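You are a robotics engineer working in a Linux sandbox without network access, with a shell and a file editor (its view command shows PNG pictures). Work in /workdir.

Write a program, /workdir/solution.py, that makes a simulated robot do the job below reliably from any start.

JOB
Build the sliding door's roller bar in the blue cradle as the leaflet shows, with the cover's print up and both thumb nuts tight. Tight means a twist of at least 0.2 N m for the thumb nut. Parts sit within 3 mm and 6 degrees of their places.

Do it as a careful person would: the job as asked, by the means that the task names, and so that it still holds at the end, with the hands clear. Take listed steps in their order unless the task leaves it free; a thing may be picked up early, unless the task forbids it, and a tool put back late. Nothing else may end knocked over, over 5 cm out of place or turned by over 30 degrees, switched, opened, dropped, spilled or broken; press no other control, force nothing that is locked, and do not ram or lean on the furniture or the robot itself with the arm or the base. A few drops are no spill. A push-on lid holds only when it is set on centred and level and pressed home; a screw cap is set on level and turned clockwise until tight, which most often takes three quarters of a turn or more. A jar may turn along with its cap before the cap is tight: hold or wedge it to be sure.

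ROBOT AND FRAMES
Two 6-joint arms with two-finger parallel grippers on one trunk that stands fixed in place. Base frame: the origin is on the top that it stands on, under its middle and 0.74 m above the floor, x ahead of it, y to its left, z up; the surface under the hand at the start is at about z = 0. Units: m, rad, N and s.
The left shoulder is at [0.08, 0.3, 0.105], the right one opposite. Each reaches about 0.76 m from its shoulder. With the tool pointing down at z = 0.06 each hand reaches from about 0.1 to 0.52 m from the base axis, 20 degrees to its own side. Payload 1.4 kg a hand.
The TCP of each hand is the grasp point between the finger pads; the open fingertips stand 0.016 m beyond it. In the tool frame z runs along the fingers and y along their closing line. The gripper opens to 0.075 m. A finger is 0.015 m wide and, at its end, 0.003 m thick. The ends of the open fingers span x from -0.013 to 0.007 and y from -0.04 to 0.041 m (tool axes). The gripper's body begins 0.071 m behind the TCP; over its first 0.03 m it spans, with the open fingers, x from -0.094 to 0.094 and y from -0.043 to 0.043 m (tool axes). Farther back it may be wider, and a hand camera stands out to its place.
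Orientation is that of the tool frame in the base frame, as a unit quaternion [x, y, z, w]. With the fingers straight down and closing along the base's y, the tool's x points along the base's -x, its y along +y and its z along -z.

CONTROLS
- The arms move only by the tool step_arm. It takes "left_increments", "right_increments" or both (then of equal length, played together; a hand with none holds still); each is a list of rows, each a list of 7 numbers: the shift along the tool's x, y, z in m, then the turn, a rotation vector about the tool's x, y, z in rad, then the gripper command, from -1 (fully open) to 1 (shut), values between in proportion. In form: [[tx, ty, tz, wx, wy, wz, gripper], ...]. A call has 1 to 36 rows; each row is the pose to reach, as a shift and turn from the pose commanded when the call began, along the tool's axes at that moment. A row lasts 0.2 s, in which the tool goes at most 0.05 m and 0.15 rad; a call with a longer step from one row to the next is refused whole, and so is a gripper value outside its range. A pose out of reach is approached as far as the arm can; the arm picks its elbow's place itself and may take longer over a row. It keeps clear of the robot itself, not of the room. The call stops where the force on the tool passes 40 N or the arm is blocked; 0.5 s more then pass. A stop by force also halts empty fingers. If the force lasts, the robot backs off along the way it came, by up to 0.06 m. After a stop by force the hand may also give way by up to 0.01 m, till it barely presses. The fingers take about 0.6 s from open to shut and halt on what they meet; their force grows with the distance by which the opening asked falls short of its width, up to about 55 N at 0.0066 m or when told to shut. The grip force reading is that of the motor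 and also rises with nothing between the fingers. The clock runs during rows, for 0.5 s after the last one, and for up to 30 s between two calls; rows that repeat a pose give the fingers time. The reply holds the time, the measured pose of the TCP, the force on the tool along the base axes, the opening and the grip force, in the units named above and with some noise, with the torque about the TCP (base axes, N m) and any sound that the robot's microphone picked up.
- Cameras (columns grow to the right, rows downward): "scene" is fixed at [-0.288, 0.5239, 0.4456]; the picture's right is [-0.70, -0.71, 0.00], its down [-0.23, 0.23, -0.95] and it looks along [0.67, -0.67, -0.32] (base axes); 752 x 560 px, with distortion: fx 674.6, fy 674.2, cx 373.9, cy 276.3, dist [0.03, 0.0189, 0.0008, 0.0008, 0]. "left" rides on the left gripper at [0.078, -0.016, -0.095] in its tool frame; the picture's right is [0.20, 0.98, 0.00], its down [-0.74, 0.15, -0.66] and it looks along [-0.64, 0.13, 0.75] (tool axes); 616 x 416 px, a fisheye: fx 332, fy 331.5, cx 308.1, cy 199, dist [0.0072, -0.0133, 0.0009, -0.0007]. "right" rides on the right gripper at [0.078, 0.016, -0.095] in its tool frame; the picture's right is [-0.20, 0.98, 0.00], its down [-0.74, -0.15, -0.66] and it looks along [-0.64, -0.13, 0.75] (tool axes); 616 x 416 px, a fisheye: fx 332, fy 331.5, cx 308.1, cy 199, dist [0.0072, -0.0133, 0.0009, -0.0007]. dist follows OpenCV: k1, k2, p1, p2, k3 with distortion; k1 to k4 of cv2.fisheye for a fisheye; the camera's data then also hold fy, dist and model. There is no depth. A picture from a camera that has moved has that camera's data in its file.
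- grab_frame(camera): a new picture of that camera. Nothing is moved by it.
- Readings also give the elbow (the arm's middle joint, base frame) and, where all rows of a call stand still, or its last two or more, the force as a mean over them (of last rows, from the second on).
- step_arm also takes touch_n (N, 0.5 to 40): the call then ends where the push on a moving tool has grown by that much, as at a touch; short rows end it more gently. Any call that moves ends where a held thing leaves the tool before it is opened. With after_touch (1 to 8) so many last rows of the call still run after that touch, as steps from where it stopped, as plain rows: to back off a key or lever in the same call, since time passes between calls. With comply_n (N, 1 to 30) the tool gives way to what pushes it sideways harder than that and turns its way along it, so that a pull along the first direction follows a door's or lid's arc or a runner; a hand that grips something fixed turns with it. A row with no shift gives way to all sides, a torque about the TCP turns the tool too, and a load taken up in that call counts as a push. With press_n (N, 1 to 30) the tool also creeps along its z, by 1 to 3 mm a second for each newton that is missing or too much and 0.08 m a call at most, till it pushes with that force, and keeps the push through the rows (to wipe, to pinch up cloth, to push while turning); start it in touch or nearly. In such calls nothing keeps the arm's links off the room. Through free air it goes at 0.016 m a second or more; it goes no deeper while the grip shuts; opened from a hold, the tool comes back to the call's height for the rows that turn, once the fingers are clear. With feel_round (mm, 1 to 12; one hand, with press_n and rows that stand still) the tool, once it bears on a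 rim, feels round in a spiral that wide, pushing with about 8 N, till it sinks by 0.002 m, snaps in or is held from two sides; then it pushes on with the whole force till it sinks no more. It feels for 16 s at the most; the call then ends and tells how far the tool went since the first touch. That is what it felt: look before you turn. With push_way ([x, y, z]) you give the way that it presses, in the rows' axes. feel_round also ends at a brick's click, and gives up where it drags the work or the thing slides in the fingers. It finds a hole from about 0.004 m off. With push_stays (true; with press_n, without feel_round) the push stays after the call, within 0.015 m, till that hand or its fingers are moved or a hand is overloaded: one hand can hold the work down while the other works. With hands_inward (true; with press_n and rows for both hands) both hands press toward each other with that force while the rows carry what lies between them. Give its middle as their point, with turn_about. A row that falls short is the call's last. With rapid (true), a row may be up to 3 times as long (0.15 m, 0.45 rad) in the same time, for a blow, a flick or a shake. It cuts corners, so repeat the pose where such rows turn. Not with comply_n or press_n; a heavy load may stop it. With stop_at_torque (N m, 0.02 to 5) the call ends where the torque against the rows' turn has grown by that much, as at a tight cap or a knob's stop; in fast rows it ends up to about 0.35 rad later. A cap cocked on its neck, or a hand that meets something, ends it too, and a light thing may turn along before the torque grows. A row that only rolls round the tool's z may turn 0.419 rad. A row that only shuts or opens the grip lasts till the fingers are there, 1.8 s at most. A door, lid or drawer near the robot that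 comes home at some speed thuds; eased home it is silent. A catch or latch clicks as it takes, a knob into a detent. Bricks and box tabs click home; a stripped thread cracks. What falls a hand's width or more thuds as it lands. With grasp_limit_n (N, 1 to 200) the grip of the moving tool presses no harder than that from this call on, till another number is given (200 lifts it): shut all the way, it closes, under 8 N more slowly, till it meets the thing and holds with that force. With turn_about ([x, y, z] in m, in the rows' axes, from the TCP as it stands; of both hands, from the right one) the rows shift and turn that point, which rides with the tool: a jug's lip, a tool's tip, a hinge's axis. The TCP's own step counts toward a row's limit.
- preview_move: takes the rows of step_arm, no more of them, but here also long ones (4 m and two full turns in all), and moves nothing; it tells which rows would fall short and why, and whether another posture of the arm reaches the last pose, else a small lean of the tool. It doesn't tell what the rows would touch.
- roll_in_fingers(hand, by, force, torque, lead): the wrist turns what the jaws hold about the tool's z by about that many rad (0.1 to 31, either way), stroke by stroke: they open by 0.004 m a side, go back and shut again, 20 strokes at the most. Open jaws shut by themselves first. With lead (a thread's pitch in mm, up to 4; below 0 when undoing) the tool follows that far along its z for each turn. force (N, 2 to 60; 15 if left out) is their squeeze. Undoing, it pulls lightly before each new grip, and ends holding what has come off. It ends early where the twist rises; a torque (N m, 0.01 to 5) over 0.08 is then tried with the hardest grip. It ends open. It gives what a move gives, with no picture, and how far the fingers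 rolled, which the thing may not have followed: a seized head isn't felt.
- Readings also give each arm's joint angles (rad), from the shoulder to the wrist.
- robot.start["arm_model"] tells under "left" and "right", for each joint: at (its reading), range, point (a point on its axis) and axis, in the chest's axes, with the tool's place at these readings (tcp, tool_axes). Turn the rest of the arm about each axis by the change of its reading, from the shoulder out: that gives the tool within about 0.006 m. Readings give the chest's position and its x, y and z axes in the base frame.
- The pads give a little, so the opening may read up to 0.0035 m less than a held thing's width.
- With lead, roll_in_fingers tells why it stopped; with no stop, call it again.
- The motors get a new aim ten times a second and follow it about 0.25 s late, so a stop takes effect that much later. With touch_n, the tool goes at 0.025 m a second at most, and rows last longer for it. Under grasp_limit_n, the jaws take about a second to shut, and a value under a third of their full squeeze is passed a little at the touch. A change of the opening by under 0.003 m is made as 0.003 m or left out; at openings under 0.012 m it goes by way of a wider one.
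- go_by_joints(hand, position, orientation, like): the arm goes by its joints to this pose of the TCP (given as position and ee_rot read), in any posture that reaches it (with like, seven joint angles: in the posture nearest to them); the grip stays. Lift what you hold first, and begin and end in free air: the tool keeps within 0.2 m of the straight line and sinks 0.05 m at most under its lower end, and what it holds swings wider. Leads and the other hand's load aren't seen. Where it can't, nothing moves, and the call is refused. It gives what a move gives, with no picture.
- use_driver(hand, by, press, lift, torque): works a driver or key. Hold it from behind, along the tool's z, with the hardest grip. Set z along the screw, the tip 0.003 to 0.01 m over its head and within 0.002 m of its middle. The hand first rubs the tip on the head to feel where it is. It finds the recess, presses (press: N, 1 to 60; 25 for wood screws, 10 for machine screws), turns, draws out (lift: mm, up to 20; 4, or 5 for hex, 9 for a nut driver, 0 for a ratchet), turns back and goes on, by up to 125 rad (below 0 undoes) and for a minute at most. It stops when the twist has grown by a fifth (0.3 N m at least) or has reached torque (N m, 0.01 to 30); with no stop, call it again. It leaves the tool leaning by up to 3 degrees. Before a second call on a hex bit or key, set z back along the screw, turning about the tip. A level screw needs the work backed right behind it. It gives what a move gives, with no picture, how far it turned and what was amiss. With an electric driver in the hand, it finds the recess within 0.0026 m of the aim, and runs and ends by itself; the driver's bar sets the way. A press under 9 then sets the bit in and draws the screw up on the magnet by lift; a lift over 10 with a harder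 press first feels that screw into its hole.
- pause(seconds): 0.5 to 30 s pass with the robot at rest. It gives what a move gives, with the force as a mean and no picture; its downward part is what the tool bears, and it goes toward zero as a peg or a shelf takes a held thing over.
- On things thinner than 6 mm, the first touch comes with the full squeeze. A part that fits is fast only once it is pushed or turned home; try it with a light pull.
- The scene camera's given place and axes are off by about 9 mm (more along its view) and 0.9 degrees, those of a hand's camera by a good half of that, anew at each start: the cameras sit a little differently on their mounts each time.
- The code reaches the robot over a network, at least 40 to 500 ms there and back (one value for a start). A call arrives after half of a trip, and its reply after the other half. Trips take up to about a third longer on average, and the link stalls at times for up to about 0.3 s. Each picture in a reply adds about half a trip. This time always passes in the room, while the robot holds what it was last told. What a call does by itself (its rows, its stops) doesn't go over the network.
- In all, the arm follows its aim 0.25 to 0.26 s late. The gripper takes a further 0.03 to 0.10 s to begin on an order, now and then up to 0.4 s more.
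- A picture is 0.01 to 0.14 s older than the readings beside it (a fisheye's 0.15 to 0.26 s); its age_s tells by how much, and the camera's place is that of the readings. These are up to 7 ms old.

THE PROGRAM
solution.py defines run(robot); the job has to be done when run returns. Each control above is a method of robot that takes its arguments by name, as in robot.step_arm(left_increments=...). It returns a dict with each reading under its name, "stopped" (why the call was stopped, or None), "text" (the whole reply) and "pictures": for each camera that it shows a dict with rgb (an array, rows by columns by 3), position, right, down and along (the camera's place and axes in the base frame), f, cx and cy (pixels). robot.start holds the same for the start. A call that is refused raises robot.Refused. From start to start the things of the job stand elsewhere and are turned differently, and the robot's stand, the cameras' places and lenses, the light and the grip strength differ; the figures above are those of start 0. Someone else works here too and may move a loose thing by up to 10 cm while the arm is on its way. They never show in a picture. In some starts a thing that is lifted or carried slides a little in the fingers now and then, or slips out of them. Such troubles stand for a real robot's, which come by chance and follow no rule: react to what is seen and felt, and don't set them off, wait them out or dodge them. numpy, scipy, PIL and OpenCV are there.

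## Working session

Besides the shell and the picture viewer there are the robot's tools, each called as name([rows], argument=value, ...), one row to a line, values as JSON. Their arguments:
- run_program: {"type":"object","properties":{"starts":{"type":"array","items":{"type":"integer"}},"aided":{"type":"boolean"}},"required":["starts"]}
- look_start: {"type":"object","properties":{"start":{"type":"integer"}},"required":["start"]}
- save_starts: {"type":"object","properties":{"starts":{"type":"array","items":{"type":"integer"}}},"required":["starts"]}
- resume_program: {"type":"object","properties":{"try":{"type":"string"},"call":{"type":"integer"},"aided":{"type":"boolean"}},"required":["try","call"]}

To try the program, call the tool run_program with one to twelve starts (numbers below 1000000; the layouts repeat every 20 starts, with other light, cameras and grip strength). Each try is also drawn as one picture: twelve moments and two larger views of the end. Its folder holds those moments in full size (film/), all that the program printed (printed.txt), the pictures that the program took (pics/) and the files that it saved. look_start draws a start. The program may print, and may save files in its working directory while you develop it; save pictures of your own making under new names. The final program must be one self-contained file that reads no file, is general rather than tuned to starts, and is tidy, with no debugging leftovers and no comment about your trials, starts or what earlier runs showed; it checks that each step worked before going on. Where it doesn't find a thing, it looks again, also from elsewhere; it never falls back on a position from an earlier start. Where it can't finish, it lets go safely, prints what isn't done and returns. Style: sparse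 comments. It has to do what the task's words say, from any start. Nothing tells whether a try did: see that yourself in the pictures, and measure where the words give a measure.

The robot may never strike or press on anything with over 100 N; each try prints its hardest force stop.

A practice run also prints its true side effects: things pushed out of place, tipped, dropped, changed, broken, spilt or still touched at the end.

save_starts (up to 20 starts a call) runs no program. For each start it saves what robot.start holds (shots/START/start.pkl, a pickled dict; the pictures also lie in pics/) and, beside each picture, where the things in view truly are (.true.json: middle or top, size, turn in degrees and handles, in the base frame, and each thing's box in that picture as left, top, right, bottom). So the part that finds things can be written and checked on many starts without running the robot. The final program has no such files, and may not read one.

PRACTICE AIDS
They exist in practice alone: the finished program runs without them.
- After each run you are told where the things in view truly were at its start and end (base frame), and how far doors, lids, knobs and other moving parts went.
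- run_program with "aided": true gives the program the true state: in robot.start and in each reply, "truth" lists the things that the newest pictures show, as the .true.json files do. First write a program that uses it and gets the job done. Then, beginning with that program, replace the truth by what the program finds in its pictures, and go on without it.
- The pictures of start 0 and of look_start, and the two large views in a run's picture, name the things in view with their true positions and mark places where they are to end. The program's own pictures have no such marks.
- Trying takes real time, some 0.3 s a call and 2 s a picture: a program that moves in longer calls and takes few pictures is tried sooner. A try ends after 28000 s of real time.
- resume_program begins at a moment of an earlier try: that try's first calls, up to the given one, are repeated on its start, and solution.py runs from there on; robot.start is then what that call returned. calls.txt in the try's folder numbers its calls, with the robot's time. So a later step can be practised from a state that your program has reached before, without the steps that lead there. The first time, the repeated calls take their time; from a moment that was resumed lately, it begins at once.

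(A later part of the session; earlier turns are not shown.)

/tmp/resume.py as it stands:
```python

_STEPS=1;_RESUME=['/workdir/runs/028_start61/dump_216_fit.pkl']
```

View /tmp/m.png

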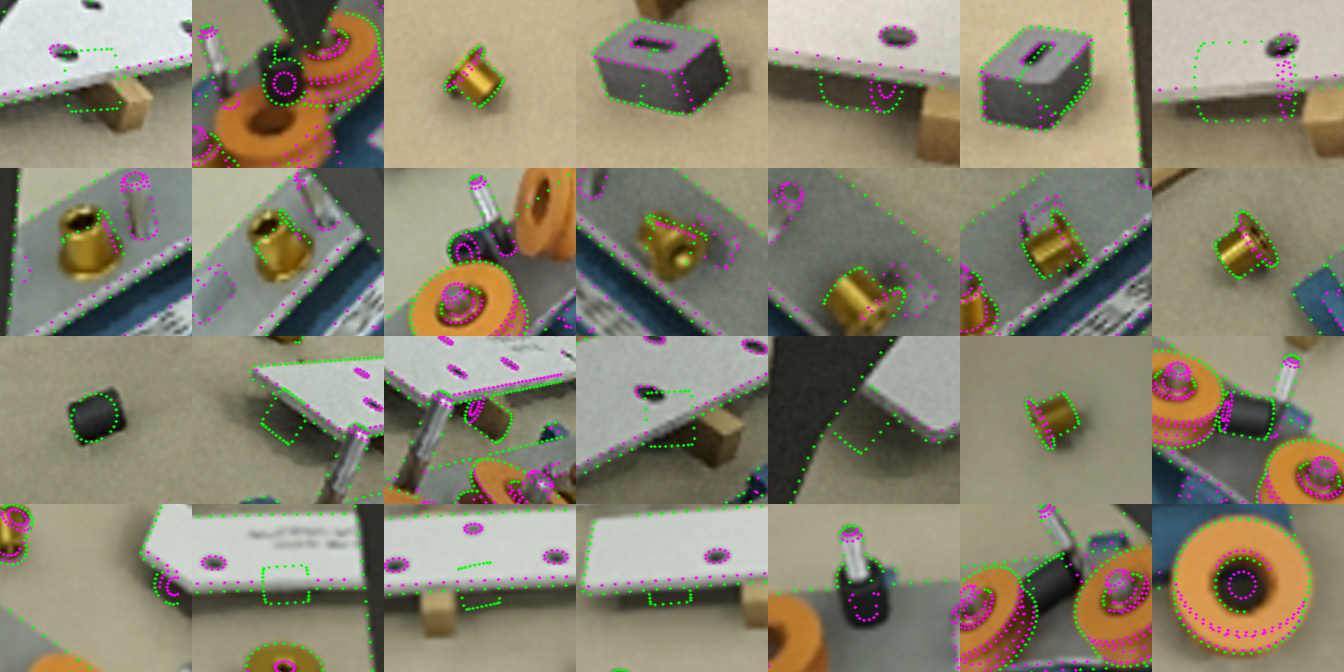

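```bash
cd /workdir && wc -l src/* && cat dev/mk.sh dev/build.py
```

```text
   92 src/a_math.py
   71 src/b_chain.py
  136 src/c_shapes.py
  157 src/d_view.py
   64 src/e_arm.py
  294 src/f_world.py
  278 src/g_scene.py
  231 src/h_room.py
  201 src/i_move.py
  464 src/j_job.py
 1988 total
#!/bin/bash
# mk.sh [dump files to resume from] : build solution.py with the debug harness
cd /workdir
if [ $# -gt 0 ]; then python3 -c "
import sys,os; print('\n_STEPS=%s;_RESUME=%r'%(os.environ.get('N',99),[os.path.abspath(f) for f in sys.argv[1:]]))" "$@" > /tmp/resume.py; python3 dev/build.py /tmp/resume.py dev/x_debug.py; else python3 dev/build.py dev/x_debug.py; fi
python3 -m py_compile solution.py
"""build.py [extra files...] -> solution.py  (src/*.py + extras)"""
import sys,glob,os
os.chdir('/workdir')
extra=[a for a in sys.argv[1:] if not a.startswith('-')]
only=[a[1:] for a in sys.argv[1:] if a.startswith('-')]
files=[f for f in sorted(glob.glob('src/[a-z]_*.py')) if not only or os.path.basename(f)[0] in only[0]]
open('solution.py','w').write(''.join(open(f).read() for f in files+extra))
```

```bash
cd /workdir && cat src/j_job.py
```

```text
# ---------------------------------------------------------------- the job

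class Step:
    """A part's place on its base, and how far above it the part first meets what takes it (mm)."""

    def __init__(self, kind, at, z, entry, base="plate"):
        self.kind, self.base, self.seat, self.entry = kind, base, flat(*np.r_[at, z] * MM), entry * MM


STEPS = ([Step("plate", (0, 0), SADDLE, 7, "cradle")] + [Step("bush", at, 4, 21) for at in AXLES]
         + [Step("wheel", at, 6, 13) for at in AXLES] + [Step("spacer", at, 4, 32) for at in STUDS]
         + [Step("guide", (0, 0), 4, 11)] + [Step("buffer", at, 4, 11) for at in TONGUES]
         + [Step("cover", (0, 0), 20, 16)] + [Step("nut", at, 30, 6) for at in STUDS])
HOVER, RAKE_HOVER = 0.035, 0.016
THREAD = 6 * MM
SNUG, TWIST = 0.12, 0.42
PATIENCE = 450
WIDE, NARROW = 9 * MM, 5 * MM
# Ways in which a thing may slide between the fingers: along the tool's x and z, and turned about the closing line.
SLIDING = grid(np.arange(-16, 17, 2) * MM, np.arange(-12, 13, 2) * MM, np.arange(-40, 41, 8) * DEG)
SLIDES = frame(PAD + SLIDING[:, :2] @ [X, Z], spin(Y, SLIDING[:, 2])) @ frame(-PAD)
NEAR_SLIDES = np.isin(np.round(norm(SLIDING[:, :2]) / MM, 1), (0, 4)) & (abs(SLIDING[:, 2]) < 0.45)
# A plan with a grip number below zero rakes the thing to the spot.
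Plan = collections.namedtuple("Plan", "cost thing arm grip hand spot")


class Builder(Mover):
    """Works through the leaflet's steps."""

    def __init__(self, robot):
        super().__init__(robot)
        self.steps = list(STEPS)

    def goal(self, step):
        return self.scene.all(step.base)[0].pose @ step.seat

    def loose(self, kind):
        return [thing for thing in self.scene.all(kind) if not (thing.fitted or thing.holder or thing.given_up)]

    def unexplored(self, kind=None):
        """How much each cell of the table is worth a look: if it is little seen, or has shown this kind's colour."""
        reach, votes = np.min([norm(CELLS - arm.chain.foot) for arm in self.arms], 0), self.scene.votes
        cradles = self.scene.all("cradle")
        if not cradles:
            return 1.0 * (reach < 0.6)
        along_it, behind = np.moveaxis(apply(inv(cradles[0].pose), CELLS), 2, 0)[:2]
        worth = 0.1 + 0.3 ** votes.sum(2)
        if kind:
            hints = (votes[..., SHAPES[kind].colour] > 0.25 * votes.sum(2)) & (self.scene.terrain()[0] == 0)
            worth += 2 * spread_out(hints, 0.015)
        return (reach < 0.8) * (abs(along_it) < 0.65) * (abs(behind) < 0.35) * worth

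    def survey(self):
        def complete():
            return all(len(self.scene.all(kind)) >= sum(step.kind == kind for step in STEPS) for kind in HOLDS)

        if not self.search(lambda: self.scene.all("cradle"), self.unexplored()):
            return False
        self.search(complete, self.unexplored(), 6)
        self.choose_parks()
        return True

    def free_spots(self, room, thing):
        """Poses on the bare table, among the job's things, with room around them."""
        shape, votes = thing.shape, self.scene.votes
        known = np.array([t.pose[:2, 3] for t in self.scene.things if t.sightings > 1 or t.kind in LONG])
        hull = ConvexHull(np.vstack([known, *[arm.chain.foot[:2] for arm in self.arms]])).equations
        bare = (votes[..., TABLE] > 0.7 * votes.sum(2)) & ((CELLS[..., :2] @ hull[:, :2].T + hull[:, 2]).max(2) < 0.03)
        places = CELLS[::5, ::5][bare[::5, ::5]]
        yaws = np.arange(0, 360 / shape.turns, 30) * DEG if shape.turns else np.zeros(1)
        poses = frame(places[:, None], spin(Z, yaws)).reshape(-1, 4, 4)
        half = shape.size / MM / 2 + 6
        under = lattice((-half[0], half[0]), (-half[1], half[1]), (0, 0), 12) + shape.middle * [1, 1, 0]
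        return poses[(room.gap(room.wide, poses, under) >= 0) & bare[cell_of(apply(poses, under))].all(1)]

    def awkwardness(self, pose):
        """How far a place is from where either arm works best."""
        return min(abs(norm(pose[:3, 3] - arm.chain.foot) - 0.35) for arm in self.arms)

    def rakes(self, thing, arm):
        """Plans to hook the shut fingertips behind a thing's top and draw it to where it is easier to take."""
        room, top, shut = Room(self.scene, arm, [thing], True), thing.shape.top, np.zeros(len(RAKES))
        better = max(self.awkwardness(thing.pose) - 0.025, 0.15)
        for at in np.array(AXLES if thing.kind == "plate" else [(0, 0)]) * MM:
            crown = top[norm(top[:, :2] - at) < 0.025]
            crown = apply(thing.pose, crown[crown[:, 2] > crown[:, 2].max() - MM])
            middle = crown.mean(0)
            for heading, length in itertools.product(range(0, 360, 15), (0.035, 0.07, 0.11)):
                axes, way = spin(Z, heading * DEG), -1 - heading // 30
                pull = -axes[:, 0] * length
                spot = shifted(thing.pose, pull)
                if pull @ (middle - thing.pose[:3, 3]) < -1e-4 or self.awkwardness(spot) > better:
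                    continue
                hook = frame(middle + axes[:, 0] * ((crown - middle) @ axes[:, 0]).max(), axes)
                costs = np.mean([room.rate(shifted(hook, share * pull)[None], RAKES, shut, lift)[0]
                                 for share, lift in ((0, RAKE_HOVER), (0.33, 0), (0.67, 0), (1, 0))], 0)
                swept = apply(shifted(thing.pose, np.linspace(0.2, 1, 5)[:, None] * pull), thing.shape.face)
                costs += 9 + 20 * (self.awkwardness(spot) + (room.tight[fine_cell(swept)] > 0).mean())
                costs += 3 * thing.setbacks[arm, way]
                yield Plan(costs.min(), thing, arm, way, hook @ RAKES[costs.argmin()], spot)

    def plan(self, step):
        """The cheapest way on: straight to the seat, or to a spot on the table for a new grip."""
        grips, spins = GRIPS[step.kind], SHAPES[step.kind].spins
        astray = [t for t in self.loose(step.kind) if norm((t.pose - self.goal(step))[:2, 3]) < 0.025]
        lean, rooms = (grips.pitches / 0.5) ** 2, {arm: Room(self.scene, arm, astray, True) for arm in self.arms}
        seating = {arm: room.rate(self.goal(step) @ spins, grips.poses, grips.widths + NARROW, step.entry + 0.016)[0]
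                   + 4 * lean + grips.costs for arm, room in rooms.items()}

        def taking(room, pose):
            costs, hands = room.rate(pose @ spins, grips.poses, grips.widths + WIDE, HOVER)
            return costs + 0.7 * lean + grips.costs, hands

        def best(costs, thing, arm, hands, spot=None):
            return Plan(costs.min(), thing, arm, costs.argmin(), hands[costs.argmin()], spot)

        takes = []
        for thing, arm in itertools.product(astray or self.loose(step.kind), self.arms):
            costs, hands = taking(Room(self.scene, arm, [thing], True), thing.pose)
            costs += [2 * thing.setbacks[arm, k] + 1.5 * thing.setbacks[arm] for k in range(len(costs))]
            takes.append((costs + 3 / (1 + thing.sightings), thing, arm, hands))
        plans = [best(costs + seating[arm], thing, arm, hands) for costs, thing, arm, hands in takes]
        costs, thing, arm, hands = min(takes, key=lambda take: take[0].min())
        second = min(self.arms, key=lambda a: seating[a].min())
        if costs.min() > 9 and step.kind != "cover":
            plans += [rake for _, thing, arm, _ in takes for rake in self.rakes(thing, arm)]
        if min(plan.cost for plan in plans) > costs.min() + seating[second].min() + 4:
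            spots = self.free_spots(rooms[arm], thing)
            awkward = sum((norm(spots[:, :3, 3] - a.chain.foot) - 0.33) ** 2 for a in (arm, second))
            awkward += 0.1 * norm(spots[:, :3, 3] - thing.pose[:3, 3]) ** 2
            for spot in spots[np.argsort(awkward)[:30]]:
                there = rooms[arm].rate(spot @ spins, grips.poses, grips.widths + WIDE, HOVER)[0]
                onward = (taking(rooms[second], spot)[0] + seating[second]).min()
                plans.append(best(costs + there + onward + 2, thing, arm, hands, spot))
        return min(plans, key=lambda plan: plan.cost)

    def grasp(self, plan):
        _, thing, arm, k, hand, _ = plan
        width, grip = GRIPS[thing.kind].widths[k], inv(thing.pose) @ hand
        opening = Room(self.scene, arm, [thing]).opening(hand, width)
        self.preset(arm, opening)
        for _ in range(3):
            arrived = self.arrive(arm, hand, 0.018)
            if not arrived or norm((arm.hand() - hand)[:3, 3]) < 2 * MM:
                break
        if arrived:
            self.set_fingers(arm, 0)
        if arrived and -4 * MM < arm.width - width < 2.5 * MM and arm.width > MM:
            self.scene.hand_over(thing, arm, True)
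            self.scene.squeeze(thing, grip)
            self.scene.views = []
            arm.holding = width, arm.width
        else:
            self.set_fingers(arm, opening)
        self.rise(arm, 0.025)
        return arm.held

    def rake(self, plan):
        _, thing, arm, _, hand, spot = plan
        if self.arrive(arm, hand):
            share = np.linspace(-0.15, 1, 30)[:, None]
            way = np.maximum(share, 0) * (spot - thing.pose)[:3, 3] - np.minimum(1 + share / 0.15, 1) * Z * 4.5 * MM
            self.trace(arm, shifted(hand, way), touch_n=20)
            thing.pose = shifted(thing.pose, (arm.hand() - hand)[:3, 3] * [1, 1, 0])
        self.rise(arm, HOVER)
        self.scene.loosen(thing, [0.01, 0.01, 0, 0, 0, 0.3 * thing.shape.sided])
        self.scene.views = []
        if thing.kind in LONG:
            self.scene.lose(thing)
        self.look(arm)

    def watch(self, arm):
        """Looks, and follows the held thing if it has slid in the fingers. False if it is gone."""
        thing, before = arm.held, arm.held.pose
        if abs(arm.width - arm.holding[1]) < 2.5 * MM:
            self.scene.loosen(thing, [0.5 * MM, 0, 0.5 * MM, 0, 0.02, 0])
            share = self.look(arm).get(thing, 1)
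            if share < WELL_SEEN or norm((thing.pose - before)[:3, 3]) > 1.2 * MM:
                starts = [*(SLIDES[NEAR_SLIDES] @ before), *self.scene.likeliest(self.view, thing, SLIDES @ before)]
                self.scene.refind(self.view, thing, [thing.pose, *starts], [3 * MM, MM / 3, 3 * MM, 0.02, 0.1, 0.03])
            return True
        self.scene.hand_over(thing, arm, False)
        self.look_for(thing)
        return False

    def look_for(self, thing):
        """Forgets a thing that has gone astray, and looks for it around its last place."""
        count = len(self.scene.all(thing.kind))
        self.scene.lose(thing)
        around = np.exp(-(norm((CELLS - thing.pose[:3, 3])[..., :2]) / 0.1) ** 2)
        self.search(lambda: len(self.scene.all(thing.kind)) >= count, 10 * around, 4)

    def let_go(self, arm):
        thing = arm.held
        self.scene.hand_over(thing, arm, False)
        self.set_fingers(arm, Room(self.scene, arm, [thing]).opening(arm.hand(), arm.holding[0]))
        self.scene.views = []
        self.rise(arm, HOVER)
        self.sync(arm)
        self.set_fingers(arm, Room(self.scene, arm).gape(arm.hand(), arm.holding[0]))

    def bring(self, arm, goal, lift):
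        """Carries the held thing to above its goal, and sets it right again if it has slid on the way."""
        thing = arm.held
        for _ in range(3):
            grip, width = inv(thing.pose)[None], np.array([arm.holding[0] + NARROW])
            cost, hand = Room(self.scene, arm).rate(goal @ thing.shape.spins, grip, width, lift)
            arrived = np.isfinite(cost[0]) and self.arrive(arm, shifted(hand[0], Z * lift), afar=True)
            if not (self.watch(arm) and arrived):
                return False
            if (abs(offset(grip[0] @ thing.pose)) < [5 * MM] * 3 + [0.15] * 3).all():
                break
        return True

    def set_down(self, arm, spot):
        thing = arm.held
        if self.bring(arm, spot, 0.02) and self.lower(arm, spot, 8):
            self.relax(arm)
            self.let_go(arm)
            self.scene.forget(thing)
            thing.pose = flat(*thing.pose[:2, 3], 0, yaw_of(thing.pose))
            self.scene.add(thing, UPRIGHT + [3 * MM, 3 * MM, 0, 0, 0, 0.03 * thing.shape.sided])
            self.look(arm)

    def put_aside(self, arm):
        """Frees the hand at the nearest free spot or, failing that, on what lies under it."""
        spots = self.free_spots(Room(self.scene, arm), arm.held)
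        far = norm((spots - arm.held.placed())[:, :2, 3]) + norm(spots[:, :3, 3] - arm.chain.foot) / 2
        for spot in spots[np.argsort(far)[:40]]:
            if arm.held:
                self.set_down(arm, spot)
        if arm.held and self.watch(arm):
            thing = arm.held
            self.lower(arm, shifted(thing.placed(), -Z * thing.placed()[2, 3]))
            self.relax(arm)
            self.let_go(arm)
            self.scene.lose(thing)

    def lower(self, arm, goal, force=12):
        """Takes the held thing straight down to beyond the goal, or until it meets that much force."""
        thing = arm.held
        heights = np.arange((thing.placed() - goal)[2, 3] - MM, -0.4 * MM * force, -1.5 * MM)
        hands = shifted(goal, Z * heights[:, None]) @ thing.turn_at(goal) @ inv(thing.pose)
        postures = arm.posture(hands, arm.q - arm.aim)
        if len(postures) and arm.chain.margin(postures).min() > 0:
            self.follow(arm, postures, touch_n=force)
            return True

    def line_up(self, arm, step):
        thing = arm.held
        for _ in range(3):
            goal = self.goal(step)
            arrived = self.arrive(arm, shifted(goal, Z * (step.entry + 3 * MM)) @ thing.turn_at(goal) @ inv(thing.pose))
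            if not (self.watch(arm) and arrived):
                return False
            miss = thing.miss(self.goal(step))
            if norm(miss[:2]) + thing.shape.radius * abs(miss[5]) / 2 < 1.1 * MM:
                break
        return True

    def insert(self, arm, step):
        thing = arm.held
        if not self.bring(arm, self.goal(step), step.entry + 0.016):
            return False
        for _ in range(4):
            if not self.line_up(arm, step):
                return False
            self.lower(arm, self.goal(step))
            if step.kind in SMALL and 1.5 * MM < thing.miss(self.goal(step))[2] < step.entry - 3 * MM:
                self.sync(arm)
                self.lower(arm, self.goal(step), 28)
            self.relax(arm)
            if not self.watch(arm):
                return False
            height = thing.miss(self.goal(step))[2]
            if height < 2 * MM:
                self.let_go(arm)
                return self.check(arm, thing, step)
            self.rise(arm, max(step.entry + 0.008 - height, 0.006))
        return False

    def stroke(self, arm, nut, grip):
        """Tool poses on a nut, over as wide a clockwise turn as there is room for."""
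        heading = np.arctan2(*(nut.pose[:3, 3] - arm.chain.foot)[1::-1])
        hands = frame(nut.pose[:3, 3], spin(Z, heading - np.linspace(-2, 2, 34))) @ GRIPS["nut"].poses[grip]
        postures, room = arm.posture(hands), Room(self.scene, arm, [nut], True)
        free = arm.chain.margin(np.array([postures, arm.posture(shifted(hands, Z * 0.012))])).min(0) > 0.04
        free &= (room.gap(room.wide, hands, BULK) > 0) & (room.elbow_room(postures, 0.04) > 0)
        runs = np.nonzero(np.diff(np.r_[0, free, 0]))[0].reshape(-1, 2)
        return hands[slice(*max(runs, key=np.diff, default=(0, 0)))]

    def follow_nut(self, arm, nut, grip):
        self.scene.loosen(nut, [0, 0, MM, 0, 0, 0])
        self.look(arm)
        return self.stroke(arm, nut, grip)

    def tighten(self, nut, step):
        """Runs a nut down with a light grip until it is snug, then draws it up twice, slowly, with the full one."""
        pitches = abs(GRIPS["nut"].pitches)

        def ease(arm, grip):
            return len(self.stroke(arm, nut, grip)) - 25 * pitches[grip] - 30 * norm(nut.pose[:3, 3] - arm.chain.foot)

        arm, grip = max(itertools.product(self.arms, np.nonzero(pitches < 0.6)[0]), key=lambda way: ease(*way))
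        hands, opening, snug, pulls = self.stroke(arm, nut, grip), GRIPS["nut"].widths[0] + 0.012, False, 0
        if len(hands) < 10:
            return False
        self.make_way(arm)
        self.preset(arm, opening)
        hand, place = hands[arm.chain.margin(arm.posture(shifted(hands, Z * 0.02))).argmax()], nut.pose[:3, 3]
        if not self.arrive(arm, shifted(hand, Z * 0.02), afar=True):
            return False
        hands = self.follow_nut(arm, nut, grip)
        self.arrive(arm, shifted(hand, nut.pose[:3, 3] - place))
        for _ in range(9 + 450 // len(hands)):
            self.trace(arm, hands[max(np.argmax(hands[:, :3, 0] @ arm.hand()[:3, 0]), 1)::-1])
            hands = self.follow_nut(arm, nut, grip)
            if norm((arm.hand() - hands[0])[:3, 3] * [1, 1, 0.6]) > 1.8 * MM and not self.arrive(arm, hands[0]):
                break
            self.set_fingers(arm, 0, 200 if snug else 20)
            slowly = frame(nut.pose[:3, 3], spin(Z, np.arange(34) * -0.03)) @ shifted(hands[0], -nut.pose[:3, 3])
            turning = slowly if snug else hands
            turning = shifted(turning, -Z * np.linspace(0, 1.5 * MM, len(turning))[:, None])
            stopped = self.trace(arm, turning, stop_at_torque=TWIST if snug else SNUG)
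            holds = "torque" in (stopped or "")
            snug, pulls = holds, pulls + 1 if snug else pulls * holds
            self.relax(arm)
            self.set_fingers(arm, opening)
            if snug and pulls >= 2:
                break
        self.rise(arm, HOVER)
        self.follow_nut(arm, nut, grip)
        sunk = -nut.miss(self.goal(step))[2]
        nut.fitted = sunk > 1.5 * MM
        return snug and pulls >= 2 and sunk > THREAD / 2

    def check(self, arm, thing, step):
        """Looks whether a part sits in its place."""
        scene, shape, base = self.scene, thing.shape, self.scene.all(step.base)[0]
        seat, turning = step.seat @ thing.turn_at(self.goal(step)), MM / shape.radius
        scene.loosen(thing, [0.02] * 3 + [0.5, 0.5, 0.5 * shape.sided])
        scene.tie(thing, base, seat, [0.6 * MM, 0.6 * MM, 2 * MM, 0.03, turning, turning])
        thing.fitted = True
        share = self.look(arm).get(thing, 0)
        if share < WELL_SEEN:
            pitch, roll = np.minimum(6 * MM / shape.size[:2], 0.25)
            tilts = frame(axes=np.vstack([spin(X, [0, roll, -roll]), spin(Y, [pitch, -pitch])]))
            raised = shifted(base.pose @ seat, Z * np.arange(0, step.entry + MM, 4 * MM)[:, None])
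            spread = [2 * MM] * 3 + [0.1, 2 * turning, 2 * turning * shape.sided]
            share = scene.refind(self.view, thing, (raised[:, None] @ tilts).reshape(-1, 4, 4), spread)
        miss, askew = thing.miss(self.goal(step)), (3 if step.kind in LONG else 5) * DEG
        thing.fitted = share >= SEEN and norm(miss[:3]) < 2.2 * MM and norm(miss[3:]) < askew
        if thing.fitted:
            scene.tie(thing, base, seat, [0.3 * MM] * 3 + [0.003, 0.2 * turning, 0.5 * turning])
        elif share < SEEN:
            scene.lose(thing)
        return thing.fitted

    def sight(self, arm, thing):
        """Takes a close look at a thing that is about to be taken. False if it isn't there."""
        self.scene.loosen(thing, [MM, MM, 0, 0, 0, 0.02 * thing.shape.sided])
        share, three = self.look(arm).get(thing, 0), np.array([0, -1, 1])
        if thing not in self.scene.things:
            return False
        if share < WELL_SEEN:
            if thing.kind in LONG:
                ways = grid([0], np.arange(-12, 13, 4) * MM, 4 * MM * three, 0.1 * three, [0], [0])
                starts, spread = [thing.pose @ nudge(way) for way in ways], [3 * MM] * 3 + [0.08, 0.02, 0.02]
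            else:
                starts = shifted(thing.pose, grid(three, three, [0]) * 7 * MM)
                spread = UPRIGHT + [4 * MM, 4 * MM, 0, 0, 0, 0.2 * thing.shape.sided]
            share = self.scene.refind(self.view, thing, starts, spread)
        if share < SEEN:
            self.scene.lose(thing)
        return share >= SEEN

    def approach(self, plan, hover):
        """Brings the hand over a thing, with the fingers set, and looks at it."""
        _, thing, arm, k, _, _ = plan
        self.make_way(arm)
        self.preset(arm, 0 if k < 0 else Room(self.scene, arm).gape(hover, GRIPS[thing.kind].widths[k]))
        if self.arrive(arm, hover, afar=True):
            return self.sight(arm, thing)
        thing.setbacks.update([arm, (arm, k)])
        return False

    def fit(self, step):
        """Gets a part to its seat, planning anew after each close look and each move. Gives the part."""
        sighted, until = None, self.time + PATIENCE
        for _ in range(40):
            if self.time > until or not self.search(lambda: self.loose(step.kind), self.unexplored(step.kind)):
                break
            cost, thing, arm, k, hand, spot = plan = self.plan(step)
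            if np.isinf(cost):
                thing.given_up = True
                continue
            hover = shifted(hand, Z * (RAKE_HOVER if k < 0 else HOVER))
            away = offset(inv(hover) @ arm.hand())
            if sighted != (arm, thing) or norm(away[:3]) > 0.012 or norm(away[3:]) > 0.3:
                sighted = (arm, thing) if self.approach(plan, hover) else None
                continue
            sighted = None
            if k < 0:
                thing.setbacks = collections.Counter({(arm, k): thing.setbacks[arm, k] + 1})
                self.rake(plan)
            elif not self.grasp(plan):
                thing.setbacks.update([arm, (arm, k)])
            elif spot is not None:
                self.set_down(arm, spot)
            elif self.insert(arm, step):
                return thing
            if arm.held:
                thing.setbacks.update([arm, (arm, k)])
                self.put_aside(arm)

    def carry_out(self, step):
        seated = [t for t in self.scene.all(step.kind) if t.fitted and norm(t.miss(self.goal(step))[:2]) < 5 * MM]
        part = seated[0] if seated else self.fit(step)
        return part and (step.kind != "nut" or self.tighten(part, step))

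    def stand_back(self):
        """Sets down or lets go of what the hands hold, and parks the arms."""
        for arm in self.arms:
            if arm.held:
                self.put_aside(arm)
            elif arm.grip == 1 and arm.width > 3 * MM:
                self.relax(arm)
                self.set_fingers(arm, arm.width + WIDE)
                self.rise(arm, HOVER)
        for arm in self.arms:
            self.make_way(arm)

    def persist(self, action, *arguments):
        """Tries an action up to three times, from a fresh start each time."""
        for _ in range(3):
            try:
                if action(*arguments):
                    return True
            except Exception as error:
                print("Interrupted by", repr(error))
            self.unsure = set(self.arms)
            self.stand_back()
            for thing in self.scene.things:
                thing.given_up = False
        return False

    def assemble(self):
        while self.steps and self.persist(self.carry_out, self.steps[0]):
            self.steps.pop(0)
        self.stand_back()


def run(robot):
    builder = Builder(robot)
    try:
        builder.first_look()
        if builder.persist(builder.survey):
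            builder.assemble()
    except Exception as error:
        print("Stopped by", repr(error))
    left = ", ".join(step.kind for step in builder.steps)
    print(f"Not done: {left}." if left else "The roller bar is built and both nuts are tight.")
```

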